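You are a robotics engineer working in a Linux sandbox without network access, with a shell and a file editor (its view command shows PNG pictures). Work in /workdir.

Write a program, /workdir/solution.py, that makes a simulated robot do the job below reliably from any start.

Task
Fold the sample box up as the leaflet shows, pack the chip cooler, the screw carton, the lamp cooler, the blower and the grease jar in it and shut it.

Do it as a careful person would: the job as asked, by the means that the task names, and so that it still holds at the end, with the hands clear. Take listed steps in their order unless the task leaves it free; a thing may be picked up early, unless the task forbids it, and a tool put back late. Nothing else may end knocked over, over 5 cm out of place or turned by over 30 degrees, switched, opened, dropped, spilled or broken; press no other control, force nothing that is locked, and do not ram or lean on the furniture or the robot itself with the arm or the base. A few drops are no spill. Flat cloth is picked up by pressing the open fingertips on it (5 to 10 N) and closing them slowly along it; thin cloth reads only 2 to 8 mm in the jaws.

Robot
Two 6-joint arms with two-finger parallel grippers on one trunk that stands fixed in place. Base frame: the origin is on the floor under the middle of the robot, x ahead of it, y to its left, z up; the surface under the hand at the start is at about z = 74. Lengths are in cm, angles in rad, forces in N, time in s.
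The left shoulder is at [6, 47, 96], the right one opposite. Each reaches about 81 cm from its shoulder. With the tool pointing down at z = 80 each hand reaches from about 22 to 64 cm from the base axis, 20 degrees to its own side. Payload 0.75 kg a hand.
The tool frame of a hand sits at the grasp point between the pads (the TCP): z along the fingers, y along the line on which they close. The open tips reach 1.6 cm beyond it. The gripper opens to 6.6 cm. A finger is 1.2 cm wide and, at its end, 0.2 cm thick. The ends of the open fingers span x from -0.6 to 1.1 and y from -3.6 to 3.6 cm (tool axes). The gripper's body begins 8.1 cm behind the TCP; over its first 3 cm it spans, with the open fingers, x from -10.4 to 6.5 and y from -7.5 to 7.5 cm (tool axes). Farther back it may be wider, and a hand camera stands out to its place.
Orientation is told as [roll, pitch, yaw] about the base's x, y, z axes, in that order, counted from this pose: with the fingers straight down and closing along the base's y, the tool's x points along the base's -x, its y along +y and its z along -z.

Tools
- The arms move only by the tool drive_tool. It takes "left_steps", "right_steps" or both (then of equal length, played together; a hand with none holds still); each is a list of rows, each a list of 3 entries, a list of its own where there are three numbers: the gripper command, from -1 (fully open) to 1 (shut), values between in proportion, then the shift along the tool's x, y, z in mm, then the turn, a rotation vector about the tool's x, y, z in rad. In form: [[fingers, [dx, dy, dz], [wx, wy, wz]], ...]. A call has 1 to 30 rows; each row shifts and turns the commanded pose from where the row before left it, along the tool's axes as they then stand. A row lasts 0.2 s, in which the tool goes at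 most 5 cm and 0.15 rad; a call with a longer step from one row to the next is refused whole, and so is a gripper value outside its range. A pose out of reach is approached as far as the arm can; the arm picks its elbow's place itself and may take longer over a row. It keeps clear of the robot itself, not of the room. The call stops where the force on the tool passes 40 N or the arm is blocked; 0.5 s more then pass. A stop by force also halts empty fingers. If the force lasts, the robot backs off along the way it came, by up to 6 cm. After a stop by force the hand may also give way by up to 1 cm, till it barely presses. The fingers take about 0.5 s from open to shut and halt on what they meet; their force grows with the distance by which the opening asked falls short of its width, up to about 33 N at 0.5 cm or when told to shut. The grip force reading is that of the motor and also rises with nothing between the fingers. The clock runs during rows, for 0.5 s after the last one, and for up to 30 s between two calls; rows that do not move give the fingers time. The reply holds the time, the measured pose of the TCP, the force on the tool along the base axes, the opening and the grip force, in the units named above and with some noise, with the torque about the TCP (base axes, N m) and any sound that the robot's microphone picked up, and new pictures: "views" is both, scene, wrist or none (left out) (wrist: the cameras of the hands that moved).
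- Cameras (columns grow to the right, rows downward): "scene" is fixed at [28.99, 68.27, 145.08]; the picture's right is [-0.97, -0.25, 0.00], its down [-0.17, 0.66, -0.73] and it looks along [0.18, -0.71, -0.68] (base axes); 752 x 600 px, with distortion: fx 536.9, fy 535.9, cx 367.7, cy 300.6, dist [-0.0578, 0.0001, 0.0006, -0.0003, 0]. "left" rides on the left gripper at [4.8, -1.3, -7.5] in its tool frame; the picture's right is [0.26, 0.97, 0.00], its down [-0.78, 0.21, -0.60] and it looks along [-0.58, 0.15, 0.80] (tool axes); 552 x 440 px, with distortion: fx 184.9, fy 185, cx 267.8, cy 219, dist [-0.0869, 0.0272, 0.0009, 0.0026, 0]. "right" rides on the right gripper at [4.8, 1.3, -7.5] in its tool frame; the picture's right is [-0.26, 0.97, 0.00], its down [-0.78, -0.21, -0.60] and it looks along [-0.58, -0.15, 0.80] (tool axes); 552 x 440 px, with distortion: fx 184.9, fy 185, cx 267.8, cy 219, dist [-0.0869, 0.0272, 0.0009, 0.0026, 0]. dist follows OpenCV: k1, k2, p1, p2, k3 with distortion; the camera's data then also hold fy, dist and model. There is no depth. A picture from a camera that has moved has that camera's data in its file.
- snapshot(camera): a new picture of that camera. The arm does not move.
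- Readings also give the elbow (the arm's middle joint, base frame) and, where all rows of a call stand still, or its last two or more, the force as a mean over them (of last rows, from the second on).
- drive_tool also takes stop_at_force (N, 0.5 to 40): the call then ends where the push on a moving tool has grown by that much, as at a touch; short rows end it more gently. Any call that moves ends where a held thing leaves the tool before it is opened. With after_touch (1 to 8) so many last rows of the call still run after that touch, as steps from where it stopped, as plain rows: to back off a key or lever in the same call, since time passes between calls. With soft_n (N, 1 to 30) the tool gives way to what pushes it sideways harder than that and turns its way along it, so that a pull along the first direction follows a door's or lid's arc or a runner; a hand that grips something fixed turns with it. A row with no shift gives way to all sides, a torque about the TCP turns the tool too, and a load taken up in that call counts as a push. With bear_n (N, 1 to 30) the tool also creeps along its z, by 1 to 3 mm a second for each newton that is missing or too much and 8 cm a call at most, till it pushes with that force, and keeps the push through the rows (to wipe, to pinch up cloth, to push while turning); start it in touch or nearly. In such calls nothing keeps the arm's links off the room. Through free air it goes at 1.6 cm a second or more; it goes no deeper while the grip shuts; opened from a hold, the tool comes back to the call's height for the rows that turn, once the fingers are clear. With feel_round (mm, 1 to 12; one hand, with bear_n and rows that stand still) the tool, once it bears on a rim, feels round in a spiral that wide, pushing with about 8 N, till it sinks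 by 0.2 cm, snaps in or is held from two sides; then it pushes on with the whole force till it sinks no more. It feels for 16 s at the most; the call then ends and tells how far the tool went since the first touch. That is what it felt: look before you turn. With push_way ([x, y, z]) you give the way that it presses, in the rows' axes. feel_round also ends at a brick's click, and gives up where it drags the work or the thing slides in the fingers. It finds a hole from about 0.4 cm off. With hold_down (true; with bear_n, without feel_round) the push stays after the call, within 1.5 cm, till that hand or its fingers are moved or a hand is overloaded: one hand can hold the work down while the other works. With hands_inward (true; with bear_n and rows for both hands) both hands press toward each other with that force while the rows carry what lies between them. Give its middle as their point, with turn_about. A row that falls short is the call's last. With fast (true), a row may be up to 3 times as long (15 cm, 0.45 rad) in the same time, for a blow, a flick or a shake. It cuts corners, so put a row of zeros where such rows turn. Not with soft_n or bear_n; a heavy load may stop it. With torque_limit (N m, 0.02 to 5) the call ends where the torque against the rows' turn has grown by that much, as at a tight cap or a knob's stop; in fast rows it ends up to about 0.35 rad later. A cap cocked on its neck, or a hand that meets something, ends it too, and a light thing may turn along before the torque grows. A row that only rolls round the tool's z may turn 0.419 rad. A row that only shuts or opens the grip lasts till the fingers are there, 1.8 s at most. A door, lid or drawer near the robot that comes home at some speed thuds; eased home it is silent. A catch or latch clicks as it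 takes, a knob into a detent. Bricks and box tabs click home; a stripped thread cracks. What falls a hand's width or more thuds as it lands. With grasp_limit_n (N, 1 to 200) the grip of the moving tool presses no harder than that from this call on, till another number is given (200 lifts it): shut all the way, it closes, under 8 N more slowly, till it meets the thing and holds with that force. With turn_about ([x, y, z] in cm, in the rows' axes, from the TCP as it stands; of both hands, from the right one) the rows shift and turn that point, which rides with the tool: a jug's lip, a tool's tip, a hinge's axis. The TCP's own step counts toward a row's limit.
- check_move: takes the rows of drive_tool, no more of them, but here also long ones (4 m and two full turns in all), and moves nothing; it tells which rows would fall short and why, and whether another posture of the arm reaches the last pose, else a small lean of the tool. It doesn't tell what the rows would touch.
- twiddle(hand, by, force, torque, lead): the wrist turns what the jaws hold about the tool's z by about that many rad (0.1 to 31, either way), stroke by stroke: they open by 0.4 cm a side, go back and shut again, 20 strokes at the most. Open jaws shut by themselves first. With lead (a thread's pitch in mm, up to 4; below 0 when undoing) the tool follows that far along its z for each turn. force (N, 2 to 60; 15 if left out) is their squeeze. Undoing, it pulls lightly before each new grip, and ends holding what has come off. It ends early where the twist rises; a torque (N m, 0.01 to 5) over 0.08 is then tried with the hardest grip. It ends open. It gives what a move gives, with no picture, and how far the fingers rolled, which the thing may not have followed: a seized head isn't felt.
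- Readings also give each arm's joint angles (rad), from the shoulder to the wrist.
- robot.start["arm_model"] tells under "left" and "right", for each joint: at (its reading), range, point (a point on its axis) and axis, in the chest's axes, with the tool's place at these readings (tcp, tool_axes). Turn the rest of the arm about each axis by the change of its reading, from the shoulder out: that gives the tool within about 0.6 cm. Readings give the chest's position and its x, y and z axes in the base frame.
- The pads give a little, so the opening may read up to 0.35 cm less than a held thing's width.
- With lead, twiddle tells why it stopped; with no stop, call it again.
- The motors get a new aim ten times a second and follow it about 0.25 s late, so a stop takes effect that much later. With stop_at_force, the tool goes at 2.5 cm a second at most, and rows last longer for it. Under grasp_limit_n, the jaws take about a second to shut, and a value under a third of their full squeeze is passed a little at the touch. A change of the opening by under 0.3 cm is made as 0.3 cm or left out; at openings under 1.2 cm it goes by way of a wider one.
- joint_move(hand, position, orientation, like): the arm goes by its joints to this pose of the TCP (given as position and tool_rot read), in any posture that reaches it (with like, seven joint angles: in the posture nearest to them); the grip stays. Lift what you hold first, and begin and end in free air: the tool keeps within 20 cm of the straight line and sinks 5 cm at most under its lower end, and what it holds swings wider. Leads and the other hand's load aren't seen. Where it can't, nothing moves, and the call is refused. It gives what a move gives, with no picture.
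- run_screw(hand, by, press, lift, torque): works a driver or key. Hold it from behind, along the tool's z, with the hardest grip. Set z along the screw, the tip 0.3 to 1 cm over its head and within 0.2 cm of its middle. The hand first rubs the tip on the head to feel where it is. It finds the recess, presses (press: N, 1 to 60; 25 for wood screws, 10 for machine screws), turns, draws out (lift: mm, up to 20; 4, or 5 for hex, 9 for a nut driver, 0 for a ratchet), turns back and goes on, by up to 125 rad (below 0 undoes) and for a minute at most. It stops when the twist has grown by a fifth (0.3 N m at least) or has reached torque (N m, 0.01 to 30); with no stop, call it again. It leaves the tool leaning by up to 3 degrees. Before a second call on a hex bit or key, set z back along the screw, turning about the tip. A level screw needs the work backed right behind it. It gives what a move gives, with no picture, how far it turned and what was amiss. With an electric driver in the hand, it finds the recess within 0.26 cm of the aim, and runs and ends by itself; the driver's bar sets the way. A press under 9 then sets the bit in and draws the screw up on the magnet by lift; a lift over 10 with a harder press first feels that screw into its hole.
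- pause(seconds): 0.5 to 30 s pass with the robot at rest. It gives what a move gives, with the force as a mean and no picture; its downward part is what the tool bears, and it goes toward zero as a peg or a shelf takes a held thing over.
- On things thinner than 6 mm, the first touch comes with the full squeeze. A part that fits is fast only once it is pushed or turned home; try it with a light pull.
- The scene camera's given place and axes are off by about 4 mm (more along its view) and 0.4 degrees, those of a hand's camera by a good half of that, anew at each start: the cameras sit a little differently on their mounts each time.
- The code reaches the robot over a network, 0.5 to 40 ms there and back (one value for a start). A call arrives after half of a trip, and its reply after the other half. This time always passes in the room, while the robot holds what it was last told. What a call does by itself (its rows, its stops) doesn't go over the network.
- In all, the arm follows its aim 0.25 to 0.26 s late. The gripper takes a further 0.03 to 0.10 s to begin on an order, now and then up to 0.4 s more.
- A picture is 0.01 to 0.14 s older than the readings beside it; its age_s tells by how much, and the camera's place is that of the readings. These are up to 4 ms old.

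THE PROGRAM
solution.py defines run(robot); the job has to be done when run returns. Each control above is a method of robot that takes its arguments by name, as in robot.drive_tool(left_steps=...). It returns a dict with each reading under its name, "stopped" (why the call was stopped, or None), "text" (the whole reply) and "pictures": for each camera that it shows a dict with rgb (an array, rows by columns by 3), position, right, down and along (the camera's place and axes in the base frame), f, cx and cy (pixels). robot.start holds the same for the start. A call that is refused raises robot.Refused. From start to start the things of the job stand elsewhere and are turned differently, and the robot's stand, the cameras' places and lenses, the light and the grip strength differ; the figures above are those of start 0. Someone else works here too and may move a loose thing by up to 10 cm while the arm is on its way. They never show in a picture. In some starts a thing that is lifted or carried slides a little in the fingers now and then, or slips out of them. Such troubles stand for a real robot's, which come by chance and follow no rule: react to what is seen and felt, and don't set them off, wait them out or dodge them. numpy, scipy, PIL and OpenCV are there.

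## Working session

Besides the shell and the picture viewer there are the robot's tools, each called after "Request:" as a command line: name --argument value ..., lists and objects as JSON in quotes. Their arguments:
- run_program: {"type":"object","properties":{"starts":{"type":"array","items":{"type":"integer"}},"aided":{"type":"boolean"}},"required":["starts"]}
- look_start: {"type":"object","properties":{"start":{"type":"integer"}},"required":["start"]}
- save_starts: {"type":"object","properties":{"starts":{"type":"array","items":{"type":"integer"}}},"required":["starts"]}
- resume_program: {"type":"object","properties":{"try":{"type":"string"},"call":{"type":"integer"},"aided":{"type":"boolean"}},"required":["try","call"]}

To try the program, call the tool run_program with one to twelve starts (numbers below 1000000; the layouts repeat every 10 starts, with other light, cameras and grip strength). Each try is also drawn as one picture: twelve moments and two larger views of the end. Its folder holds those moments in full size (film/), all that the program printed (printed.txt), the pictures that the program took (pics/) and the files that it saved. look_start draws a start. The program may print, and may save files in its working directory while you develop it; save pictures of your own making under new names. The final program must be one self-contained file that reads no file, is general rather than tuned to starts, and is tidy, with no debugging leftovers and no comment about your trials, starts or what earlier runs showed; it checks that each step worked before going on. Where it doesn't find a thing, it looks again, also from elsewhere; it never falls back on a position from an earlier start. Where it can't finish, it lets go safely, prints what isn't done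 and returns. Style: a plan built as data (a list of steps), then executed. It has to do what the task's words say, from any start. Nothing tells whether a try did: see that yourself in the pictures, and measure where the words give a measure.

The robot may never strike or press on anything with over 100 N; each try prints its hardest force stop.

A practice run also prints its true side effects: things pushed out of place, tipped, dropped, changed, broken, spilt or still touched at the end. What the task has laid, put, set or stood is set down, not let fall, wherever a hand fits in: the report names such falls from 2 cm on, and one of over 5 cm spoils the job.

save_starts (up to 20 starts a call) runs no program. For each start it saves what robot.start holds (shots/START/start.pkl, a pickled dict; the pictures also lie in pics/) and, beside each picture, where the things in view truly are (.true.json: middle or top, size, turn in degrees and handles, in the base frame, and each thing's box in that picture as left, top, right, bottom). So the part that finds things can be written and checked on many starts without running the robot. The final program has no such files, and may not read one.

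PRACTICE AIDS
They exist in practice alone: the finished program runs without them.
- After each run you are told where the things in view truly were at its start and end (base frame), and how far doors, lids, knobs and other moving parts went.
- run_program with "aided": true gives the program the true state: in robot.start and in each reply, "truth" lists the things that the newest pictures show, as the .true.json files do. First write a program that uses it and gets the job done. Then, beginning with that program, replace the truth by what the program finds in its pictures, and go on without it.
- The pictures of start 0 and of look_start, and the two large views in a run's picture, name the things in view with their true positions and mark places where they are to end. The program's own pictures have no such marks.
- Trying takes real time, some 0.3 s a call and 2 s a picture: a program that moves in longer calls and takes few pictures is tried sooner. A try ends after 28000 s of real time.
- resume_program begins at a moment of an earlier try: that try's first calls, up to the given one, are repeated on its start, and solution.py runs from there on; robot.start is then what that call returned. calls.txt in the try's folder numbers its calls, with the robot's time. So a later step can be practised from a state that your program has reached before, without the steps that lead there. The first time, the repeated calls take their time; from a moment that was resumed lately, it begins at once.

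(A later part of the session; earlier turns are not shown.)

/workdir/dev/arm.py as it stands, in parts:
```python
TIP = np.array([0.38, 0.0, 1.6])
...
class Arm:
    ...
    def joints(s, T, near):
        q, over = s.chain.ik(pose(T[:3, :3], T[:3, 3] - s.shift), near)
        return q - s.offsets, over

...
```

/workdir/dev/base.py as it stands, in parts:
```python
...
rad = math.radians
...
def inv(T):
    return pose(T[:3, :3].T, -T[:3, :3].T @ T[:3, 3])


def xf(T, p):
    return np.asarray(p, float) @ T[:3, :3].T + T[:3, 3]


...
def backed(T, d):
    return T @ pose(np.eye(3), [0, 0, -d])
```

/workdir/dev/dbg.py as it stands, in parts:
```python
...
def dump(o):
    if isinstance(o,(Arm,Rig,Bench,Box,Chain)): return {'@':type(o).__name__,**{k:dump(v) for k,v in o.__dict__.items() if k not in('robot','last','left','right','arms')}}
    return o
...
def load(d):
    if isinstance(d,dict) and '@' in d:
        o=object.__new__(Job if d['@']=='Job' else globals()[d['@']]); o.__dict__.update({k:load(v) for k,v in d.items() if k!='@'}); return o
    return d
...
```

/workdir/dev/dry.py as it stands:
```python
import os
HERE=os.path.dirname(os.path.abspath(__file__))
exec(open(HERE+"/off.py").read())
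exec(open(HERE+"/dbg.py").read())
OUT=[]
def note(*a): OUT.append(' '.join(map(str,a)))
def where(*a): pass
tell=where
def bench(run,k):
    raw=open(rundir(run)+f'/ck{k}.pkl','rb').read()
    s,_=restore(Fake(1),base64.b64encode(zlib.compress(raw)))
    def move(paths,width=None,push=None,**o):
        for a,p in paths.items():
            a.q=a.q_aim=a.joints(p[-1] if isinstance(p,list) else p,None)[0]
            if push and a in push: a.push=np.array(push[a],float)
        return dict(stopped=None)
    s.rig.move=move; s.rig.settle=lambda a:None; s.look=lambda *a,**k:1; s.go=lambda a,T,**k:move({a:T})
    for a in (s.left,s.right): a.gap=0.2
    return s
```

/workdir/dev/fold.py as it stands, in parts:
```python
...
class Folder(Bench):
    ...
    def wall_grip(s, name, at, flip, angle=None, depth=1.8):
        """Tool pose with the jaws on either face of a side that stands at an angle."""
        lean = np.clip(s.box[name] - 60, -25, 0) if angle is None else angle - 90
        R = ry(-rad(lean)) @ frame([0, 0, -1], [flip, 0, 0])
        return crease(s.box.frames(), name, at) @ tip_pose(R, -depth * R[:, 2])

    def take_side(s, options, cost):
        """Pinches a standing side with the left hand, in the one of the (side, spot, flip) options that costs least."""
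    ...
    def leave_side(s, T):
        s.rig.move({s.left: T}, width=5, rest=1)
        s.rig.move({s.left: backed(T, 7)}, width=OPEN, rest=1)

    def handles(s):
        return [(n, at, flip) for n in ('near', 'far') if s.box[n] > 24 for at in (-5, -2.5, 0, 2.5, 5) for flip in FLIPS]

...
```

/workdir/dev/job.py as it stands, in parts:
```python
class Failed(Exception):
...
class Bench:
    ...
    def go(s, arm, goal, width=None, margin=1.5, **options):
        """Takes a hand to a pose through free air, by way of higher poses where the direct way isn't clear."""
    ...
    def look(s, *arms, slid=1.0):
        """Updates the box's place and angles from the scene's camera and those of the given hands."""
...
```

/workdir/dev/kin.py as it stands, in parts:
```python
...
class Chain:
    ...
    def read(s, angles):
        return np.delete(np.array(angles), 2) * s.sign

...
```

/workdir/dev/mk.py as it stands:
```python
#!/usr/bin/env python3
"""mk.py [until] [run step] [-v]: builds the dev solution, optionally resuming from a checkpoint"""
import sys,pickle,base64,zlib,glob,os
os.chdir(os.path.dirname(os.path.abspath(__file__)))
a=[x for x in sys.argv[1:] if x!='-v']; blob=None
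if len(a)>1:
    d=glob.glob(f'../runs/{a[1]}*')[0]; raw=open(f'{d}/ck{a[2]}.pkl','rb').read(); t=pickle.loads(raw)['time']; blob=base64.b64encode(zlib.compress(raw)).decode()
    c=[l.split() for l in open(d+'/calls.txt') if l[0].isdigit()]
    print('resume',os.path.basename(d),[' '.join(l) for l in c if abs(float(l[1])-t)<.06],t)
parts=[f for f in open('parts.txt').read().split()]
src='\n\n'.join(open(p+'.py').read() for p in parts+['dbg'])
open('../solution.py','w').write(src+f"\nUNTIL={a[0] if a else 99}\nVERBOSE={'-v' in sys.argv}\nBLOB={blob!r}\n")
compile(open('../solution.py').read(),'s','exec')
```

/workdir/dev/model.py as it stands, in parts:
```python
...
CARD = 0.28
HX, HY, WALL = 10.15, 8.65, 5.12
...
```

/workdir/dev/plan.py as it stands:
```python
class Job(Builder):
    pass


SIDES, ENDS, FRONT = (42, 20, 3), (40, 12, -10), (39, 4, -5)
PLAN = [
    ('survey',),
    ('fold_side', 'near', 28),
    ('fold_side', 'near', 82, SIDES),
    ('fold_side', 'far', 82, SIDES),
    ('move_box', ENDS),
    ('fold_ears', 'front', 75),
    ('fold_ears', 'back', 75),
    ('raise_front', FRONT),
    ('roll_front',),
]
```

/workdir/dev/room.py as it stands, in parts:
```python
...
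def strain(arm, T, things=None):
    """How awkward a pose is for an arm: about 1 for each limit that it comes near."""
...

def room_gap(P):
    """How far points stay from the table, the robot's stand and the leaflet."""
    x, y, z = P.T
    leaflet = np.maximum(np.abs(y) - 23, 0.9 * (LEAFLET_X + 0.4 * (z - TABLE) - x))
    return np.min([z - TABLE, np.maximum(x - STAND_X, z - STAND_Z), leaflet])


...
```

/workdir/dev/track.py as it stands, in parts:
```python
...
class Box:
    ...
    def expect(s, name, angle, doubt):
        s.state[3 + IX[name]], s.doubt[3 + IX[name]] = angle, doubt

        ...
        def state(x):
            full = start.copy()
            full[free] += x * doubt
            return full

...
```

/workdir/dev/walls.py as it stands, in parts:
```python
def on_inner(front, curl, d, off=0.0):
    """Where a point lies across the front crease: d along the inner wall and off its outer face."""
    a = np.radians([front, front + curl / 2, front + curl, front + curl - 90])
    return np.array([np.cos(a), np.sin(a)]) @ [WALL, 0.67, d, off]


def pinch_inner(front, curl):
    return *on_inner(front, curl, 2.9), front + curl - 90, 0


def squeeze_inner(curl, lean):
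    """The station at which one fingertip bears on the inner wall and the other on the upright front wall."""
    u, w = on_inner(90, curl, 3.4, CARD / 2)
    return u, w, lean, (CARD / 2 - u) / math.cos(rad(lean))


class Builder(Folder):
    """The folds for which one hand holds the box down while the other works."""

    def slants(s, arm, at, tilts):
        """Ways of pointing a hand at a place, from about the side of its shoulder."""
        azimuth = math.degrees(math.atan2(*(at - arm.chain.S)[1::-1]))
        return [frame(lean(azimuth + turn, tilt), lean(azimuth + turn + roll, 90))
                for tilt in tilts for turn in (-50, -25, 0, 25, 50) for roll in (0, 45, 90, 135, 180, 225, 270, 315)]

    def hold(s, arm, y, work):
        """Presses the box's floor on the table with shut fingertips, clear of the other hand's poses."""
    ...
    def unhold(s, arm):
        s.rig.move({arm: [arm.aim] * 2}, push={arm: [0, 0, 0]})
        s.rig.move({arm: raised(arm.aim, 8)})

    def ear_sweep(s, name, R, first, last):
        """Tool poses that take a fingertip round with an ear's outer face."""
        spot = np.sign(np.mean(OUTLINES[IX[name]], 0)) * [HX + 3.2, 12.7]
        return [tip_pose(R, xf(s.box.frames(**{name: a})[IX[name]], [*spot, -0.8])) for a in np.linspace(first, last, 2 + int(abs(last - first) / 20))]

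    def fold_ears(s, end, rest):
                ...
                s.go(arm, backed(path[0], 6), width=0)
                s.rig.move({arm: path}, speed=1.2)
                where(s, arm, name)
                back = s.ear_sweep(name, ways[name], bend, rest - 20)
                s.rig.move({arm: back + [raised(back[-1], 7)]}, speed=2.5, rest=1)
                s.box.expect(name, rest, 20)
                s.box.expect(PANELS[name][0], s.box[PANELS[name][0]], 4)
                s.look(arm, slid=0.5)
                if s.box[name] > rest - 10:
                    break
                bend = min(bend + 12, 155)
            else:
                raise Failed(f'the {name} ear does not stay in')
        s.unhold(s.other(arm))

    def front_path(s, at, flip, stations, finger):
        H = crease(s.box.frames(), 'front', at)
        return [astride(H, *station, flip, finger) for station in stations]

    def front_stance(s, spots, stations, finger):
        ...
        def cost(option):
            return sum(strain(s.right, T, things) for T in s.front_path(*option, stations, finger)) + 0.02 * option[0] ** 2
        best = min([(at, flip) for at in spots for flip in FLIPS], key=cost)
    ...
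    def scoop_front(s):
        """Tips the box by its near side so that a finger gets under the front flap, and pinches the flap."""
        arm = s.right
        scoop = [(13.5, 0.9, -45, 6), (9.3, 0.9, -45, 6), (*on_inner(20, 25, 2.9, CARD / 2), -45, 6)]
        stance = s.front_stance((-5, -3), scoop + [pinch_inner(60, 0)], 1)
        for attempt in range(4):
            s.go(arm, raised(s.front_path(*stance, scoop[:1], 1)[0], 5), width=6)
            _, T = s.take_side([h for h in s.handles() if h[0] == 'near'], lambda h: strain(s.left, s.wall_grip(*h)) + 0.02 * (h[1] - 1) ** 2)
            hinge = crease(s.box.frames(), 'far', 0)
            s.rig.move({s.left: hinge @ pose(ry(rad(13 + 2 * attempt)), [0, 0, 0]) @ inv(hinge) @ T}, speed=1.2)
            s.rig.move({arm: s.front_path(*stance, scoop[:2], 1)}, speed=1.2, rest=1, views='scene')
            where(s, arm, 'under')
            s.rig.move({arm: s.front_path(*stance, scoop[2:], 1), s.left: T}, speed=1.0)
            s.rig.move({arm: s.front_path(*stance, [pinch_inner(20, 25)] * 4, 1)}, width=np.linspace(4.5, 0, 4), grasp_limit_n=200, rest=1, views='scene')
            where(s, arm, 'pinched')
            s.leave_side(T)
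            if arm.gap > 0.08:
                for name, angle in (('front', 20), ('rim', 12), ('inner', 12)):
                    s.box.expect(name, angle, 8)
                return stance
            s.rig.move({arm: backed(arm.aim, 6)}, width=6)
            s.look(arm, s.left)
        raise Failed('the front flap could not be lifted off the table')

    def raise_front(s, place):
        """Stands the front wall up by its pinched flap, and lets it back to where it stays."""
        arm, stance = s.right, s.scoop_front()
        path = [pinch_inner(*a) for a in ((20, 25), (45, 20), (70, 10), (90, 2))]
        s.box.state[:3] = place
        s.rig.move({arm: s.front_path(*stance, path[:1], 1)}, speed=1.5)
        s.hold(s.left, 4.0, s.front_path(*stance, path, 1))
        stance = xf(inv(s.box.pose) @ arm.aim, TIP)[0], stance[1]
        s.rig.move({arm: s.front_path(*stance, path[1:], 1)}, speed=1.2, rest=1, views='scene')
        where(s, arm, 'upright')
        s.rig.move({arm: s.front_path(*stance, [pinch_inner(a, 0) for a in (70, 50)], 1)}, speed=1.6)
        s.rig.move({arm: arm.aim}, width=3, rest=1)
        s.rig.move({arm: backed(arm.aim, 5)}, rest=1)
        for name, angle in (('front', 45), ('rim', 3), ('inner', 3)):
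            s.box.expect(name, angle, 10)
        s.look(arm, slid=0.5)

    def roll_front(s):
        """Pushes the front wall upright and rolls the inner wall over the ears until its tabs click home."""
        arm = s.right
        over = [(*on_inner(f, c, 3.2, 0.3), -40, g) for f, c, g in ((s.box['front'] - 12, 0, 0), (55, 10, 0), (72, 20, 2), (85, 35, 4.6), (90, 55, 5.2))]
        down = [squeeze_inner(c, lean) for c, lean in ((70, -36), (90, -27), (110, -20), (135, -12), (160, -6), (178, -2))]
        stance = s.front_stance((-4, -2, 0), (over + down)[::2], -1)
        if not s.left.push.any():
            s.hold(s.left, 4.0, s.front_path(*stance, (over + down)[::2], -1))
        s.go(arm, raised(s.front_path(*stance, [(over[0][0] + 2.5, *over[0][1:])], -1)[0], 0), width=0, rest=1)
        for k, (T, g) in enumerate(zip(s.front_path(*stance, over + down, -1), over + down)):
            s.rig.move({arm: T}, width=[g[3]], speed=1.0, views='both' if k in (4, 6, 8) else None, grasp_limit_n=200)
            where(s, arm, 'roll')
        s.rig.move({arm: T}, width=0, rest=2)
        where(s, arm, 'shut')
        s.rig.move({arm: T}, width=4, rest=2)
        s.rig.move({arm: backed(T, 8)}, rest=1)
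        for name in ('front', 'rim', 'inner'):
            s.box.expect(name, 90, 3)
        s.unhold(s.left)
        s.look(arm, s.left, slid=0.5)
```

View /tmp/m.png

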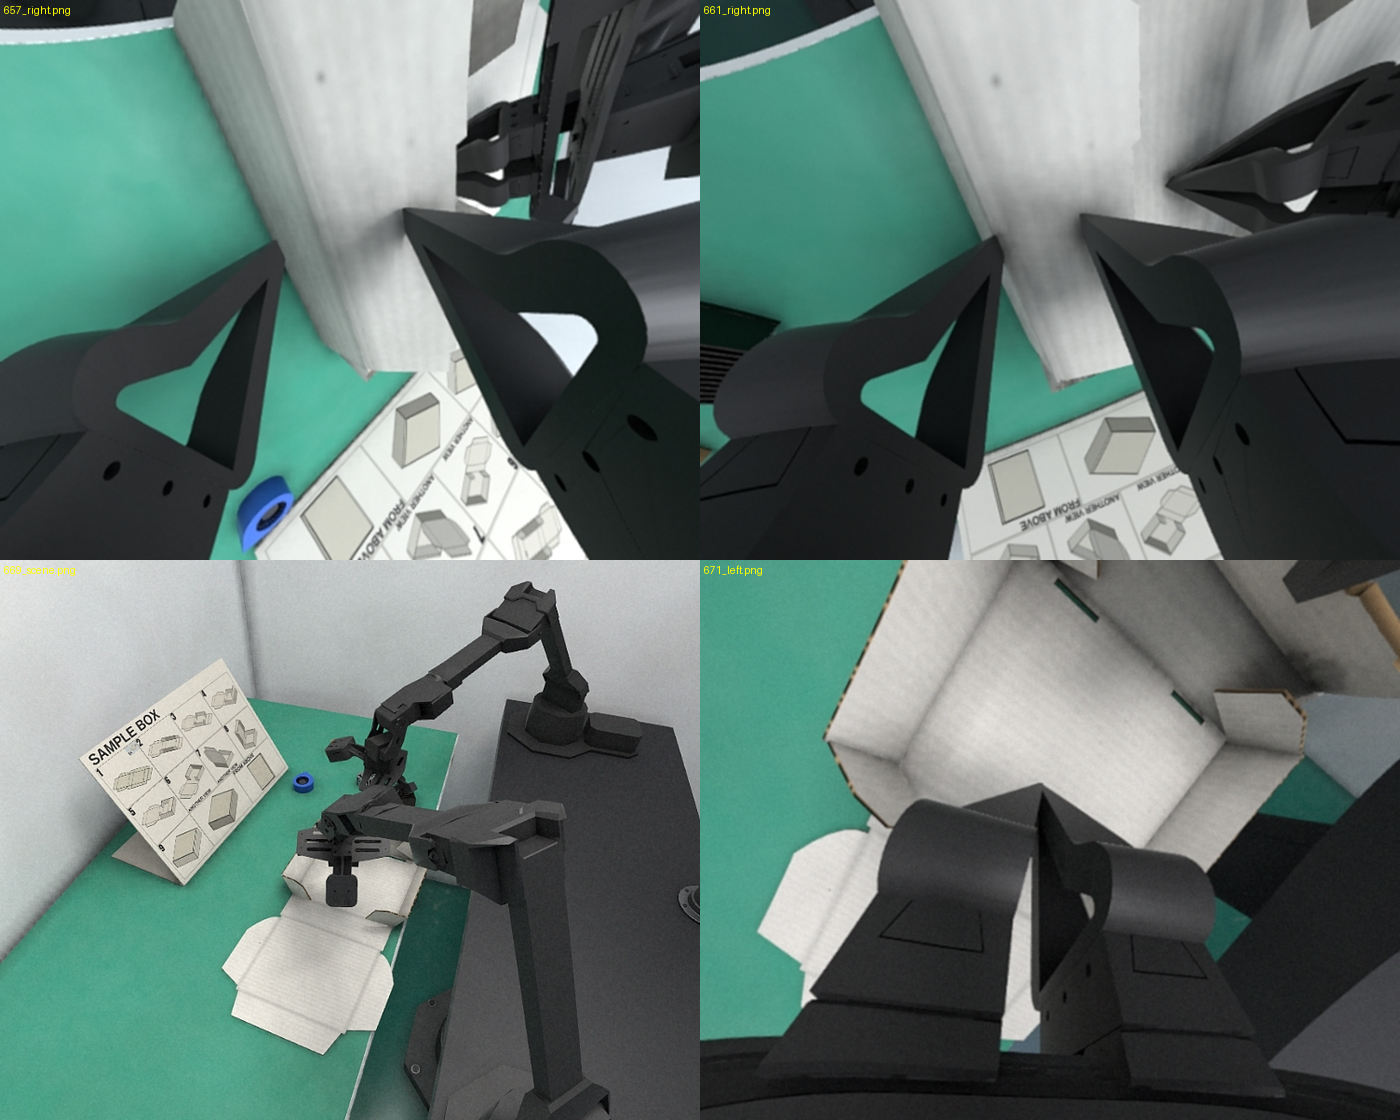

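```bash
cd /workdir/dev; python3 - <<'E'
s=open('walls.py').read()
i=s.index("class Builder")
s='''def on_inner(front, curl, d, off=0.0):
    """Where a point lies across the front crease: d along the inner wall and off its outer face."""
    rim = np.interp(curl, [0, 26, 115, 150, 180], [0, 13, 103, 103, 90])
    a = np.radians([front, front + rim, front + curl, front + curl - 90])
    return np.array([np.cos(a), np.sin(a)]) @ [WALL, 0.67, d, off]


def pinch_inner(front, curl):
    return *on_inner(front, curl, 2.9), front + curl - 90, 0


def squeeze_inner(front, curl, lean):
    """The station at which one fingertip bears on the inner wall and the other on the front wall."""
    u, w = on_inner(front, curl, 3.4, CARD / 2)
    a = rad(front)
    return u, w, lean, min(5.5, (CARD / 2 - u * math.sin(a) + w * math.cos(a)) / math.sin(a - rad(lean)))


'''+s[i:]
i=s.index("    def raise_front(s, place):")
s=s[:i]+'''    def raise_front(s, place):
        """Creases the rim and the front wall by the pinched flap, and lets it back to where it stays."""
        arm, stance = s.right, s.scoop_front()
        path = [pinch_inner(*a) for a in ((20, 25), (8, 60), (5, 85), (5, 110), (15, 75), (40, 60), (65, 50), (32, 55))]
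        s.box.state[:3] = place
        s.rig.move({arm: s.front_path(*stance, path[:5], 1)}, speed=1.5)
        where(s, arm, 'curled')
        s.hold(s.left, 4.0, s.front_path(*stance, path[4:7], 1))
        stance = xf(inv(s.box.pose) @ arm.aim, TIP)[0], stance[1]
        s.rig.move({arm: s.front_path(*stance, path[5:7], 1)}, speed=1.2)
        where(s, arm, 'upright')
        s.rig.move({arm: s.front_path(*stance, path[7:], 1)}, speed=1.6)
        s.rig.move({arm: arm.aim}, width=3, rest=1)
        s.rig.move({arm: backed(arm.aim, 5)}, rest=1)
        for name, angle in (('front', 30), ('rim', 52), ('inner', 3)):
            s.box.expect(name, angle, 10)
        s.look(arm, slid=0.5)

    def roll_front(s):
        """Rolls the inner wall over the ears as the front wall rises, and squeezes it till its tabs click home."""
        arm = s.right
        path = [squeeze_inner(*a) for a in ((s.box['front'], 35, -48), (38, 65, -48), (48, 90, -50), (55, 105, -48), (72, 108, -42), (86, 110, -30),
                                            (90, 125, -20), (90, 145, -10), (90, 165, -4), (90, 178, -2))]
        stance = s.front_stance((-4, -2, 0), path[::2], -1)
        if not s.left.push.any():
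            s.hold(s.left, 4.0, s.front_path(*stance, path[::2], -1))
        s.go(arm, s.front_path(*stance, path[:1], -1)[0], width=path[0][3], rest=1)
        for k, (T, g) in enumerate(zip(s.front_path(*stance, path, -1), path)):
            s.rig.move({arm: T}, width=[g[3]], speed=1.0, views='wrist' if k in (3, 5, 7) else None, grasp_limit_n=200)
            where(s, arm, f'roll {g[3]:.1f}')
        s.rig.move({arm: T}, width=0, rest=2)
        where(s, arm, 'shut')
        s.rig.move({arm: T}, width=4, rest=2)
        s.rig.move({arm: backed(T, 8)}, rest=1)
        for name in ('front', 'rim', 'inner'):
            s.box.expect(name, 90, 3)
        s.unhold(s.left)
        s.look(arm, s.left, slid=0.5)
'''
open('walls.py','w').write(s)
E
./mk.py 9 049 7; python3 - <<'E'
from dry import *
for a in ((30, 35, -48), (38, 65, -48), (48, 90, -50), (55, 105, -48), (72, 108, -42), (86, 110, -30),(90, 125, -20), (90, 145, -10), (90, 165, -4), (90, 178, -2)):
    u,w,l,g=squeeze_inner(*a); print(a,np.round([u,w,g,u+g*np.cos(rad(l)),w+g*np.sin(rad(l))],1))
s=bench('049',7); s.raise_front((39,4,-5)); s.roll_front(); print(OUT)
E
```

```text
resume 049_start1 ['567 844.1 s drive_tool'] 844.1
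(30, 35, -48) [6.4 6.1 2.3 7.9 4.4]
(38, 65, -48) [3.4 7.2 3.7 5.9 4.4]
(48, 90, -50) [0.6 6.7 4.2 3.3 3.5]
(55, 105, -48) [-0.8  5.8  4.2  2.1  2.7]
(72, 108, -42) [-2.5  5.1  4.5  0.8  2.2]
(86, 110, -30) [-3.6  4.3  4.5  0.3  2. ]
(90, 125, -20) [-3.5  3.1  3.9  0.1  1.8]
(90, 145, -10) [-2.7  2.3  2.9  0.1  1.8]
(90, 165, -4) [-1.7  1.8  1.8  0.1  1.7]
(90, 178, -2) [-0.9  1.7  1.1  0.1  1.7]
['front (-3, -1) 0.5', "take ('near', 0, 1) 0.0", 'hold left 3.1 tilt 34', 'front (-2, -1) 0.2']
```

Request:
resume_program --try "049_start1" --call 567 --aided true

```text
start 1: the program ran to its end; ended at 920 s after 46 calls; force stops 1, the hardest at 40 N; side effects: none; picture: runs/053_start1/film.png
truly, at the start (base frame, cm): sample box middle [42.0, 3.9, 74.1], turned 13.0 degrees; chip cooler middle [36.5, -21.9, 75.2], turned -65.0 degrees; sample box inside top [42.0, 4.0, 74.3], turned 13.0 degrees; screw carton middle [42.6, -34.2, 75.1], turned -107.0 degrees; lamp cooler middle [46.3, -25.4, 75.2], turned -98.0 degrees; blower middle [60.3, -19.6, 75.0], turned -125.0 degrees; grease jar middle [57.0, -35.9, 75.4], turned -105.0 degrees; sample box left side middle [29.6, 1.0, 74.1], turned to 0.0 degrees (shut 90.0, open 0.0); sample box left back ear middle [27.1, 11.9, 74.1], turned to 0.0 degrees (shut 90.0, open 0.0); sample box left front ear middle [32.1, -9.9, 74.1], turned to -0.0 degrees (shut 90.0, open 0.0); sample box back wall middle [39.5, 14.8, 74.1], turned to -0.0 degrees (shut 90.0, open 0.0); sample box front wall middle [44.5, -7.1, 74.1], turned to -0.0 degrees (shut 90.0, open 0.0); sample box wall top middle [45.2, -9.9, 74.1], turned to -0.0 degrees (shut 90.0, open 0.0); sample box left lid wing middle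 [25.6, 23.0, 74.1], turned to 0.0 degrees (shut 90.0, open 0.0); sample box inner wall middle [45.8, -12.6, 74.1], turned to -0.0 degrees (shut 90.0, open 0.0); sample box lid middle [37.1, 25.3, 74.1], turned to -0.0 degrees (shut 90.0, open 0.0)
truly, at the end (base frame, cm): sample box middle [39.7, 6.1, 74.2], turned -5.0 degrees; chip cooler middle [36.5, -21.9, 75.2], turned -65.0 degrees; sample box inside top [39.7, 6.2, 74.3], turned -5.0 degrees; screw carton middle [42.6, -34.2, 75.1], turned -107.0 degrees; lamp cooler middle [46.3, -25.4, 75.2], turned -98.0 degrees; blower middle [60.3, -19.6, 75.0], turned -125.0 degrees; grease jar middle [57.0, -35.9, 75.4], turned -105.0 degrees; sample box inner wall middle [38.6, -5.5, 81.3], turned to 41.6 degrees (shut 90.0, open 0.0); sample box wall top middle [38.6, -5.8, 78.5], turned to 5.8 degrees (shut 90.0, open 0.0); sample box front wall middle [38.7, -4.1, 76.2], turned to 53.0 degrees (shut 90.0, open 0.0); sample box left front ear middle [31.0, -2.1, 77.3], turned to 78.2 degrees (shut 90.0, open 0.0); sample box right front ear middle [46.5, -3.4, 77.1], turned to 80.4 degrees (shut 90.0, open 0.0); sample box left back ear middle [32.5, 16.1, 77.2], turned to 69.3 degrees (shut 90.0, open 0.0); sample box left side middle [29.0, 7.0, 76.7], turned to 77.4 degrees (shut 90.0, open 0.0); sample box right back ear middle [48.4, 14.5, 77.1], turned to 70.7 degrees (shut 90.0, open 0.0); sample box back wall middle [40.7, 17.2, 74.1], turned to -0.0 degrees (shut 90.0, open 0.0)
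truly, parts that move: sample box left side turns from 90 (shut) to 0 (open) degrees: 0 at the start, 0 to 91.3 on the way, 77.4 at the end; sample box left back ear turns from 90 (shut) to 0 (open) degrees: 0 at the start, 0 to 69.6 on the way, 69.3 at the end; sample box left front ear turns from 90 (shut) to 0 (open) degrees: -0 at the start, -0 to 127.9 on the way, 78.2 at the end; sample box back wall turns from 90 (shut) to 0 (open) degrees: -0 at the start, -0 to 2.5 on the way, -0 at the end; sample box front wall turns from 90 (shut) to 0 (open) degrees: -0 at the start, -0 to 95.2 on the way, 53 at the end; sample box wall top turns from 90 (shut) to 0 (open) degrees: -0 at the start, -0 to 16.8 on the way, 5.8 at the end; sample box left lid wing turns from 90 (shut) to 0 (open) degrees: 0 at the start, 0 to 0.1 on the way, 0.1 at the end; sample box inner wall turns from 90 (shut) to 0 (open) degrees: -0 at the start, -0 to 79.1 on the way, 41.6 at the end
```

```bash
cd /workdir; dev/n; ls $(ls -d runs/* | tail -1)/pics/*png | xargs -n1 basename | tr '\n' ' '
```

```text
/workdir/runs/053_start1
844 == 7 raise_front (39, 4, -5)
844 front (-3, -1) 0.5
846 take ('near', 0, 1) 0.0
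856 look#0 517 0.78 [39.9 12.5 -10.] n70 f73 nF72 fF70 nB69 fB70 | d[-0.3 -0.1 -0.] n70 f73 nF71 fF71 nB70 fB71 R1
864 under r tip[-2.9 -15.9 3.2] err[0.1 -0. 0.1] gap6.04 g0.1 F[-7. -10. 6.] n91 f73 nF71 fF71 nB70 fB71 R1 [40.6 12.6 -10.] 
868 pinched r tip[-3. -16.4 4.] err[-0. -0.3 -0.3] gap0.25 g25.4 F[-1. 2. 2.] n88 f73 nF72 fF71 nB70 fB71 F12 R13 I14 K2 [40.4 12.6 -10.] 
876 curled r tip[-3.1 -13.8 4.9] err[-0.1 -0.1 -0.] gap0.21 g26.0 F[10. 14. -5.] n77 f73 nF71 fF71 nB70 fB71 F9 R11 I67 K2 [39.5 4.6 -5.] 
876 hold left 3.2 tilt 34
879 look#1 268 0.77 x8 [39.3 4.5 -5.1] n67 f73 nF72 fF70 nB75 fB70 F16 R26 I26 | d[-0.2 -0.1 -0.1] n77 f73 nF71 fF71 nB70 fB71 F9 R11 I67 K2
886 held l tip[-2. 4.2 0.4] err[-0. 0.2 0.] gap0.0 g18.4 F[3. -10. 20.] n77 f73 nF71 fF71 nB70 fB71 F18 R10 I59 [39.5 4.5 -5.] 
888 upright r tip[-3.3 -9.8 7.8] err[-0.2 -0.3 -0.1] gap0.21 g26.5 F[-8. -14. 4.] n72 f73 nF80 fF81 nB70 fB71 F65 R8 I43 [39.5 4.5 -5.] 
892 look#2 361 0.82 [39.3 4.6 -5.1] n72 f73 nF71 fF69 nB73 fB70 F28 R43 I3 | d[-0.3 -0. -0.1] n72 f73 nF71 fF71 nB70 fB71 F30 R5 I40
892 == 8 roll_front
892 front (-2, -1) 0.3
898 roll 2.3 r tip[-2.2 -16.1 4.9] err[-0.2 -0.1 -0.1] gap2.32 g0.4 F[-0. -0. 8.] n72 f73 nF71 fF71 nB70 fB71 F10 R8 I63 [39.6 4.6 -5.] 
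899 roll 3.7 r tip[-2. -13.4 5.7] err[0. -0.1 -0.1] gap3.72 g0.0 F[-9. -9. 6.] n72 f73 nF71 fF71 nB70 fB71 F42 R9 I58 [39.6 4.6 -5.] 
900 roll 4.2 r tip[-1.8 -10.7 5.2] err[0.2 -0.1 0.1] gap4.24 g0.2 F[-9. -10. 8.] n71 f73 nF76 fF78 nB70 fB71 F59 R12 I73 [39.6 4.6 -5.] 
901 roll 4.2 r tip[-1.8 -9.1 4.9] err[0.2 0.2 0.6] gap4.29 g1.7 F[-9. -10. 10.] n70 f73 nF90 fF85 nB70 fB71 F71 R14 I77 [39.6 4.6 -5.] 
902 roll 4.5 r tip[-1.8 -7.5 4.6] err[0.2 0.4 0.9] gap4.31 g2.3 F[-7. -10. 11.] n74 f73 nF116 fF110 nB69 fB71 F88 R14 I76 [39.6 4.6 -5.] 
904 roll 4.5 r tip[-1.6 -6.6 4.4] err[0.4 0.4 1.3] gap4.64 g0.8 F[-11. -14. 12.] n78 f73 nF128 fF122 nB69 fB71 F95 R15 I74 [39.6 4.6 -5.] 
904 STOP row 3 (right hand)
905 roll 3.9 r tip[-1.6 -6.4 4.7] err[0. 0. 0.] gap4.56 g10.5 F[6. 9. 1.] n79 f73 nF124 fF121 nB69 fB71 F94 R13 I76 [39.6 4.7 -5.] STOP 
907 roll 2.9 r tip[-1.2 -6.5 5.3] err[0.8 0.9 3.3] gap3.08 g3.5 F[-16. -22. 19.] n79 f73 nF118 fF119 nB69 fB71 F94 R14 I76 [39.7 5.1 -5.] 
908 roll 1.8 r tip[-1.2 -6.6 5.5] err[0.8 1.3 3.8] gap2.6 g20.1 F[-12. -16. 19.] n79 f73 nF118 fF119 nB69 fB71 F94 R11 I79 [39.7 5.1 -5.] 
908 roll 1.1 r tip[-1.1 -6.8 5.7] err[0.9 1.4 4.] gap1.84 g19.0 F[-12. -17. 20.] n80 f73 nF118 fF120 nB69 fB71 F94 R13 I78 [39.7 5.1 -5.] 
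914 shut r tip[-1.1 -6.9 5.7] err[0.9 1.4 4.] gap1.77 g26.7 F[-7. -12. 22.] n80 f73 nF119 fF120 nB69 fB71 F94 R13 I78 [39.8 5.1 -5.] 
919 look#3 461 0.75 [39.4 6. -5.4] n78 f80 nF78 fF72 nB71 fB72 F89 R90 I90 | d[-0.3 -0.1 -0.4] n77 f80 nF78 fF80 nB69 fB71 F53 R6 I42
627_scene.png 628_left.png 632_scene.png 634_scene.png 639_scene.png 640_left.png 648_scene.png 649_right.png 654_right.png 656_right.png 658_right.png 666_scene.png 667_right.png 668_left.png 
```

```bash
cd /workdir/dev; python3 - <<'E'
s=open('walls.py').read()
s=s.replace("[0, 26, 115, 150, 180], [0, 13, 103, 103, 90]","[0, 26, 123, 180], [0, 12, 14, 75]")
s=s.replace("(('front', 30), ('rim', 52), ('inner', 3))","(('front', 30), ('rim', 5), ('inner', 40))")
i=s.index("        path = [squeeze_inner(*a)"); j=s.index("        stance = s.front_stance((-4, -2, 0), path[::2], -1)")
s=s[:i]+'''        rise = [(*on_inner(f, c, d, off), -50, 4.2) for f, c, d, off in ((s.box['front'], 45, 1.3, 1.5), (s.box['front'], 45, 1.3, 0.2), (50, 48, 1.2, 0.2), (70, 50, 1.4, 0.2), (84, 54, 2.4, 0.2))]
        path = rise + [squeeze_inner(*a) for a in ((87, 60, -52), (87, 78, -46), (87, 95, -38), (88, 115, -26), (89, 135, -16), (90, 155, -8), (90, 178, -2))]
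'''+s[j:]
s=s.replace("views='wrist' if k in (3, 5, 7) else None, grasp_limit_n=200)","push={arm: [0, 0, -5 * (k > 5)]}, views='wrist' if k in (5, 7, 9) else None, grasp_limit_n=200)")
s=s.replace("""            where(s, arm, f'roll {g[3]:.1f}')
""","""            where(s, arm, f'roll {g[3]:.1f}')
            if s.rig.last['stopped']:
                raise Failed('stop')
""").replace("s.rig.move({arm: T}, width=4, rest=2)","s.rig.move({arm: T}, width=4, rest=2, push={arm: [0, 0, 0]})")
open('walls.py','w').write(s)
import pickle
c=pickle.load(open('../runs/053_start1/ck8.pkl','rb')); st=c['bench']['box']['state']; print(st); st[3+8]=5; st[3+9]=40; pickle.dump(c,open('../runs/053_start1/ck8.pkl','wb'))
E
./mk.py 9 053 8; python3 - <<'E'
from dry import *
for a in ((87, 60, -52), (87, 78, -46), (87, 95, -38), (88, 115, -26), (89, 135, -16), (90, 155, -8), (90, 178, -2)):
    u,w,l,g=squeeze_inner(*a); print(a,np.round([u,w,g,u+g*np.cos(rad(l)),w+g*np.sin(rad(l))],1))
E
```

```text
[39.27699505  4.55538784 -5.14478232  0.         72.04864592 73.13304222
 71.10065428 69.45340197 72.8784185  70.28981993 27.56934129 42.65817949
  2.71038499  0.          0.          0.          0.          0.        ]
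resume 053_start1 ['592 891.8 s drive_tool', '593 891.8 s snapshot'] 891.8
(87, 60, -52) [-2.6  7.7  4.8  0.3  3.9]
(87, 78, -46) [-3.1  6.8  4.9  0.3  3.3]
(87, 95, -38) [-3.3  5.8  4.5  0.3  3. ]
(88, 115, -26) [-3.1  4.6  3.8  0.2  2.9]
(89, 135, -16) [-2.7  3.5  3.   0.2  2.6]
(90, 155, -8) [-2.1  2.5  2.2  0.1  2.2]
(90, 178, -2) [-0.9  1.9  1.   0.1  1.9]
```

Request:
resume_program --try "053_start1" --call 593 --aided true

```text
start 1: the program ran to its end; ended at 926 s after 30 calls; force stops 0; side effects: sample box inner is still touched; picture: runs/054_start1/film.png
truly, at the start (base frame, cm): sample box middle [42.0, 3.9, 74.1], turned 13.0 degrees; chip cooler middle [36.5, -21.9, 75.2], turned -65.0 degrees; sample box inside top [42.0, 4.0, 74.3], turned 13.0 degrees; screw carton middle [42.6, -34.2, 75.1], turned -107.0 degrees; lamp cooler middle [46.3, -25.4, 75.2], turned -98.0 degrees; blower middle [60.3, -19.6, 75.0], turned -125.0 degrees; grease jar middle [57.0, -35.9, 75.4], turned -105.0 degrees; sample box left side middle [29.6, 1.0, 74.1], turned to 0.0 degrees (shut 90.0, open 0.0); sample box left back ear middle [27.1, 11.9, 74.1], turned to 0.0 degrees (shut 90.0, open 0.0); sample box left front ear middle [32.1, -9.9, 74.1], turned to -0.0 degrees (shut 90.0, open 0.0); sample box back wall middle [39.5, 14.8, 74.1], turned to -0.0 degrees (shut 90.0, open 0.0); sample box front wall middle [44.5, -7.1, 74.1], turned to -0.0 degrees (shut 90.0, open 0.0); sample box wall top middle [45.2, -9.9, 74.1], turned to -0.0 degrees (shut 90.0, open 0.0); sample box left lid wing middle [25.6, 23.0, 74.1], turned to 0.0 degrees (shut 90.0, open 0.0); sample box inner wall middle [45.8, -12.6, 74.1], turned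 to -0.0 degrees (shut 90.0, open 0.0); sample box lid middle [37.1, 25.3, 74.1], turned to -0.0 degrees (shut 90.0, open 0.0)
truly, at the end (base frame, cm): sample box middle [39.6, 4.7, 74.1], turned -5.0 degrees; chip cooler middle [36.6, -21.9, 75.2], turned -65.0 degrees; sample box inside top [39.6, 4.9, 74.3], turned -5.0 degrees; screw carton middle [42.6, -34.2, 75.1], turned -107.0 degrees; lamp cooler middle [46.3, -25.4, 75.2], turned -98.0 degrees; blower middle [60.3, -19.6, 75.0], turned -125.0 degrees; grease jar middle [57.0, -35.9, 75.4], turned -105.0 degrees; sample box wall top middle [38.8, -3.6, 79.6], turned to 11.5 degrees (shut 90.0, open 0.0); sample box inner wall middle [39.1, -1.1, 80.2], turned to 69.4 degrees (shut 90.0, open 0.0); sample box front wall middle [38.8, -3.8, 76.7], turned to 92.2 degrees (shut 90.0, open 0.0); sample box left front ear middle [31.0, -2.4, 77.3], turned to 99.6 degrees (shut 90.0, open 0.0); sample box left back ear middle [32.3, 14.7, 77.2], turned to 69.4 degrees (shut 90.0, open 0.0); sample box back wall middle [40.5, 15.9, 74.2], turned to 0.0 degrees (shut 90.0, open 0.0); sample box left side middle [28.9, 5.7, 76.7], turned to 76.9 degrees (shut 90.0, open 0.0); sample box right back ear middle [48.4, 13.3, 77.2], turned to 70.9 degrees (shut 90.0, open 0.0); sample box right side middle [50.3, 3.8, 76.7], turned to 77.1 degrees (shut 90.0, open 0.0)
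truly, parts that move: sample box left side turns from 90 (shut) to 0 (open) degrees: 0 at the start, 0 to 91.3 on the way, 76.9 at the end; sample box left back ear turns from 90 (shut) to 0 (open) degrees: 0 at the start, 0 to 69.6 on the way, 69.4 at the end; sample box left front ear turns from 90 (shut) to 0 (open) degrees: -0 at the start, -0 to 107.7 on the way, 99.6 at the end; sample box back wall turns from 90 (shut) to 0 (open) degrees: -0 at the start, -0 to 2.5 on the way, 0 at the end; sample box front wall turns from 90 (shut) to 0 (open) degrees: -0 at the start, -0 to 93.3 on the way, 92.2 at the end; sample box wall top turns from 90 (shut) to 0 (open) degrees: -0 at the start, -0 to 13.5 on the way, 11.5 at the end; sample box left lid wing turns from 90 (shut) to 0 (open) degrees: 0 at the start, 0 to 0.1 on the way, 0.1 at the end; sample box inner wall turns from 90 (shut) to 0 (open) degrees: -0 at the start, -0 to 75.9 on the way, 69.4 at the end
SHORT ['row 1 (row 1: joint 6 at its end (1 is at the shoulder); short by 0.1 cm and 0.07 rad)']
SHORT ['row 1 (row 1: joint 6 at its end (1 is at the shoulder); short by 0.5 cm and 0.07 rad)']
SHORT ['row 1 (row 1: joint 6 at its end (1 is at the shoulder); short by 0.5 cm and 0.07 rad)']
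SHORT ['row 1 (row 1: joint 6 at its end (1 is at the shoulder); short by 0.4 cm and 0.07 rad)']
SHORT ['row 1 (row 1: joint 6 at its end (1 is at the shoulder); short by 0.5 cm and 0.105 rad)']
SHORT ['row 1 (row 1: joint 6 at its end (1 is at the shoulder); short by 0.5 cm and 0.105 rad)']
SHORT ['row 1 (row 1: joint 6 at its end (1 is at the shoulder); short by 3.5 cm and 0.07 rad)']
```

```bash
cd /workdir; dev/n; ls $(ls -d runs/* | tail -1)/pics/*png | xargs -n1 basename | tr '\n' ' '
```

```text
/workdir/runs/054_start1
892 == 8 roll_front
892 front (0, 1) 0.5
904 roll 4.2 r tip[0.2 -17. 2.3] err[0.2 -0.2 0.4] gap4.2 g0.0 F[-12. -12. 16.] n72 f73 nF71 fF71 nB69 fB71 F30 R5 I40 [39.5 4.6 -5.] 
905 roll 4.2 r tip[-0. -15.8 2.4] err[-0. -0.2 -0.] gap4.2 g0.0 F[-8. -8. 8.] n72 f73 nF71 fF71 nB69 fB71 F30 R5 I40 [39.6 4.6 -5.] 
906 roll 4.2 r tip[0. -13.9 3.8] err[0. -0.2 -0.3] gap4.16 g0.2 F[-1. -4. -8.] n71 f73 nF72 fF73 nB69 fB71 F50 R6 I42 [39.6 4.6 -5.] 
907 roll 4.2 r tip[0.2 -11.5 5.1] err[0.2 -0.2 -0.1] gap4.16 g0.1 F[-1. -6. -8.] n70 f73 nF81 fF82 nB69 fB71 F68 R8 I47 [39.6 4.7 -5.] 
908 roll 4.2 r tip[0.1 -8.9 5.8] err[0.1 -0.1 -0.2] gap4.18 g0.0 F[-9. -12. 6.] n70 f73 nF87 fF87 nB69 fB71 F83 R8 I50 [39.6 4.7 -5.] 
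909 roll 4.8 r tip[0.2 -7.7 5.7] err[0.2 -0.2 -0.1] gap4.77 g0.0 F[-9. -11. 7.] n71 f73 nF94 fF92 nB69 fB71 F89 R8 I50 [39.6 4.7 -5.] 
910 roll 4.9 r tip[0.2 -7.3 5.1] err[0.2 -0.1 0.1] gap4.94 g4.8 F[-2. -4. 8.] n72 f74 nF100 fF96 nB69 fB71 F90 R9 I63 [39.6 4.7 -5.] 
911 roll 4.5 r tip[0.3 -7. 5.1] err[0.3 0.1 0.7] gap4.67 g3.6 F[-4. -5. 11.] n74 f75 nF105 fF101 nB69 fB71 F93 R9 I66 [39.6 4.7 -5.] 
913 roll 3.8 r tip[0.2 -7. 5.1] err[0. 0. 0.] gap4.35 g2.6 F[-2. -2. 7.] n74 f76 nF104 fF100 nB69 fB71 F92 R10 I68 [39.6 4.7 -5.] 
915 roll 3.0 r tip[0.3 -7. 5.] err[0. 0. 0.] gap3.88 g5.5 F[-1. -2. 8.] n75 f76 nF106 fF102 nB69 fB71 F93 R10 I69 [39.6 4.7 -5.] 
917 roll 2.2 r tip[0.4 -7.1 5.] err[0. 0. 0.] gap3.46 g13.2 F[-2. -4. 8.] n76 f76 nF107 fF103 nB69 fB71 F93 R10 I71 [39.6 4.7 -5.] 
919 roll 1.0 r tip[0.4 -7.2 5.] err[0. 0. 0.] gap3.0 g25.3 F[-3. -5. 11.] n76 f77 nF107 fF104 nB69 fB71 F93 R8 I75 [39.6 4.7 -5.] 
920 shut r tip[0.5 -7.3 5.] err[0. 0. 0.] gap2.85 g21.2 F[-2. -4. 10.] n77 f77 nF108 fF104 nB69 fB71 F93 R8 I76 [39.6 4.7 -5.] 
925 look#0 470 0.82 [39.2 4.7 -5.1] n78 f77 nF72 fF69 nB71 fB72 F84 R90 I90 | d[-0.4 0. -0.1] n77 f77 nF100 fF99 nB69 fB71 F92 R12 I69
650_scene.png 659_right.png 661_right.png 664_right.png 678_scene.png 679_right.png 680_left.png 
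```

```bash
cd /workdir; ls dev/old; grep -E " (n|f)1[3-7][0-9]" runs/*/notes.txt runs/*/printed.txt | cut -c1-210 | sed 's/  */ /g' | head -50; cd dev; python3 - <<'E'
from dry import *
s=bench('049',7); print(s.left.chain.range.T,s.right.chain.range.T)
E
```

```text
an10.py
an11.py
an12.py
an2.py
an3.py
an4.py
an5.py
an6.py
an7.py
an8.py
an9.py
c1.py
e1.py
e10.py
e11.py
e12.py
e13.py
e14.py
e15.py
e2.py
e3.py
e4.py
e5.py
e6.py
e7.py
e8.py
e9.py
mk.sh
rect.py
refine.py
top.py
x1.py
runs/027_start1/notes.txt:250 over 156 u-3.4 want gap 1.40 [-3. 0.7] [-2.2 1.4] gap1.12 g9.6 F[-2. -0. 15.] n144 nF-16 nB-16 T35 STOP
runs/027_start1/notes.txt:263 over 158 u-4.4 want gap 1.72 [-5.2 0.3] [-3.4 1.6] gap2.19 g9.9 F[-21. 6. 26.] n147 nF-22 nB-22 T35 
runs/048_start1/notes.txt:323 over 152 u-3.3 want gap 1.58 [-2.7 0.3] [-1.4 1.4] gap1.71 g3.4 F[10. -7. 4.] n136 nF-5 nB-5 fB1 [42.5 20.3 3. ] STOP
runs/048_start1/notes.txt:337 over 152 u-3.3 want gap 1.58 [-2.5 0.3] [-1.1 1.3] gap1.67 g3.5 F[10. -7. 3.] n135 nF-4 nB-3 fB1 [42.6 20.3 3. ] STOP
runs/048_start1/notes.txt:379 over 152 u-3.3 want gap 1.58 [-2.4 0.3] [-1. 1.3] gap1.73 g2.9 F[11. -7. 2.] n134 nF-2 fB1 [42.7 20.3 3. ] STOP
runs/048_start1/notes.txt:691 over 172 u-3.9 want gap 0.57 [-3.6 0.8] [-2.8 1.4] gap1.03 g10.8 F[18. -2. 18.] n76 f141 fF-9 nB3 fB-9 [38.3 18.8 4. ] 
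runs/048_start1/notes.txt:717 over 172 u-4.4 want gap 0.66 [-3.9 0.8] [-3. 1.5] gap1.1 g10.3 F[17. -2. 18.] n76 f143 fF-13 nB3 fB-13 [37.3 18.9 5. ] 
runs/027_start1/printed.txt:250 over 156 u-3.4 want gap 1.40 [-3. 0.7] [-2.2 1.4] gap1.12 g9.6 F[-2. -0. 15.] n144 nF-16 nB-16 T35 STOP
runs/027_start1/printed.txt:263 over 158 u-4.4 want gap 1.72 [-5.2 0.3] [-3.4 1.6] gap2.19 g9.9 F[-21. 6. 26.] n147 nF-22 nB-22 T35 
[[-3.05 -1.82  0.03 -3.05 -1.83 -3.05]
 [ 3.05  1.22  3.11  3.05  2.2   3.05]] [[-3.05 -1.82  0.03 -3.05 -1.83 -3.05]
 [ 3.05  1.22  3.11  3.05  2.2   3.05]]
```

```bash
cd /workdir/dev; python3 - <<'E'
from dry import *
s=bench('053',8)
rise = [(*on_inner(f, c, d, off), -50, 4.2) for f, c, d, off in ((s.box['front'], 45, 1.3, 1.5), (s.box['front'], 45, 1.3, 0.2), (50, 48, 1.2, 0.2), (70, 50, 1.4, 0.2), (84, 54, 2.4, 0.2))]
path = rise + [squeeze_inner(*a) for a in ((87, 60, -52), (87, 78, -46), (87, 95, -38), (88, 115, -26), (89, 135, -16), (90, 155, -8), (90, 178, -2))]
for st in ((0,1),(-2,-1)):
  for T in s.front_path(*st,path,-1): print(st,s.right.joints(T,None)[0],round(strain(s.right,T),1))
E
```

```text
(0, 1) [0.55 0.62 2.07 1.76 0.69 2.15] 0.4
(0, 1) [0.58 0.62 2.04 1.76 0.67 2.19] 0.1
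(0, 1) [0.62 0.59 1.99 1.7  0.64 2.31] 0.0
(0, 1) [0.67 0.59 1.93 1.66 0.6  2.41] 0.0
(0, 1) [0.71 0.61 1.86 1.6  0.57 2.51] 0.0
(0, 1) [0.73 0.63 1.83 1.67 0.58 2.47] 0.0
(0, 1) [0.75 0.64 1.77 1.43 0.51 2.72] 0.0
(0, 1) [ 0.79  0.65  1.69  1.01  0.49 -3.14] 4.8
(0, 1) [ 0.84  0.68  1.54  0.47  0.61 -2.59] 0.0
(0, 1) [ 0.88  0.75  1.39  0.21  0.8  -2.33] 0.0
(0, 1) [ 0.91  0.82  1.25  0.08  0.97 -2.21] 0.1
(0, 1) [ 0.93  0.87  1.16  0.01  1.09 -2.15] 0.5
(-2, -1) [ 0.57  0.61  2.11  1.82  0.68 -1.03] 0.5
(-2, -1) [ 0.6   0.61  2.08  1.81  0.66 -0.99] 0.2
(-2, -1) [ 0.64  0.57  2.03  1.75  0.63 -0.88] 0.1
(-2, -1) [ 0.69  0.57  1.97  1.71  0.59 -0.77] 0.0
(-2, -1) [ 0.73  0.59  1.9   1.66  0.56 -0.67] 0.0
(-2, -1) [ 0.75  0.62  1.87  1.72  0.57 -0.71] 0.0
(-2, -1) [ 0.78  0.62  1.81  1.48  0.5  -0.46] 0.0
(-2, -1) [ 0.81  0.63  1.73  1.05  0.46 -0.02] 0.0
(-2, -1) [0.86 0.67 1.58 0.47 0.59 0.57] 0.0
(-2, -1) [0.9  0.73 1.43 0.21 0.77 0.83] 0.0
(-2, -1) [0.93 0.8  1.29 0.08 0.94 0.95] 0.0
(-2, -1) [0.94 0.85 1.2  0.01 1.07 1.01] 0.3
```

```bash
cd /workdir/dev; python3 - <<'E'
s=open('room.py').read()
s=s.replace('''def room_gap(P):''','''def effort(arm, poses, things=None):
    """The mean strain along a path, and much more where a wrist joint would have to pass its end."""
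    turns = np.diff([arm.joints(T, None)[0] for T in poses], axis=0)
    return np.mean([strain(arm, T, things) for T in poses]) + 20 * np.any(np.abs(turns) > 3.0)


def room_gap(P):''')
open('room.py','w').write(s)
s=open('walls.py').read()
s=s.replace("return sum(strain(s.right, T, things) for T in s.front_path(*option, stations, finger)) + 0.02 * option[0] ** 2","return 3 * effort(s.right, s.front_path(*option, stations, finger), things) + 0.02 * option[0] ** 2")
s=s.replace("stance = s.front_stance((-4, -2, 0), path[::2], -1)","stance = s.front_stance((-4, -2, 0), path, -1)")
s=s.replace("scoop + [pinch_inner(60, 0)], 1)","scoop + [pinch_inner(5, 60), pinch_inner(5, 110)], 1)")
s=s.replace("[HX + 3.2, 12.7]","[HX + 2.8, 12.7]").replace("bend = min(bend + 12, 155)","bend = min(bend + 8, 168)").replace("s.box[name] > rest - 10","s.box[name] > rest - 7")
s=s.replace('''    def front_path(''','''    def set_upright(s, name):
        """Pinches a side upright once more, so that it stays as steep as its crease allows."""
        _, T = s.take_side([h for h in s.handles() if h[0] == name], lambda h: strain(s.left, s.wall_grip(*h)) + 0.02 * h[1] ** 2)
        s.leave_side(T)
        s.look(s.left)

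    def front_path(''')
open('walls.py','w').write(s)
s=open('plan.py').read()
s=s.replace("(40, 12, -10)","(40, 10, 0)").replace("75),","88),").replace("    ('raise_front'","    ('set_upright', 'far'),\n    ('raise_front'")
open('plan.py','w').write(s)
E
./mk.py 10 048 4
```

```text
resume 048_start1 ['496 722.2 s drive_tool', '497 722.2 s snapshot'] 722.2
```

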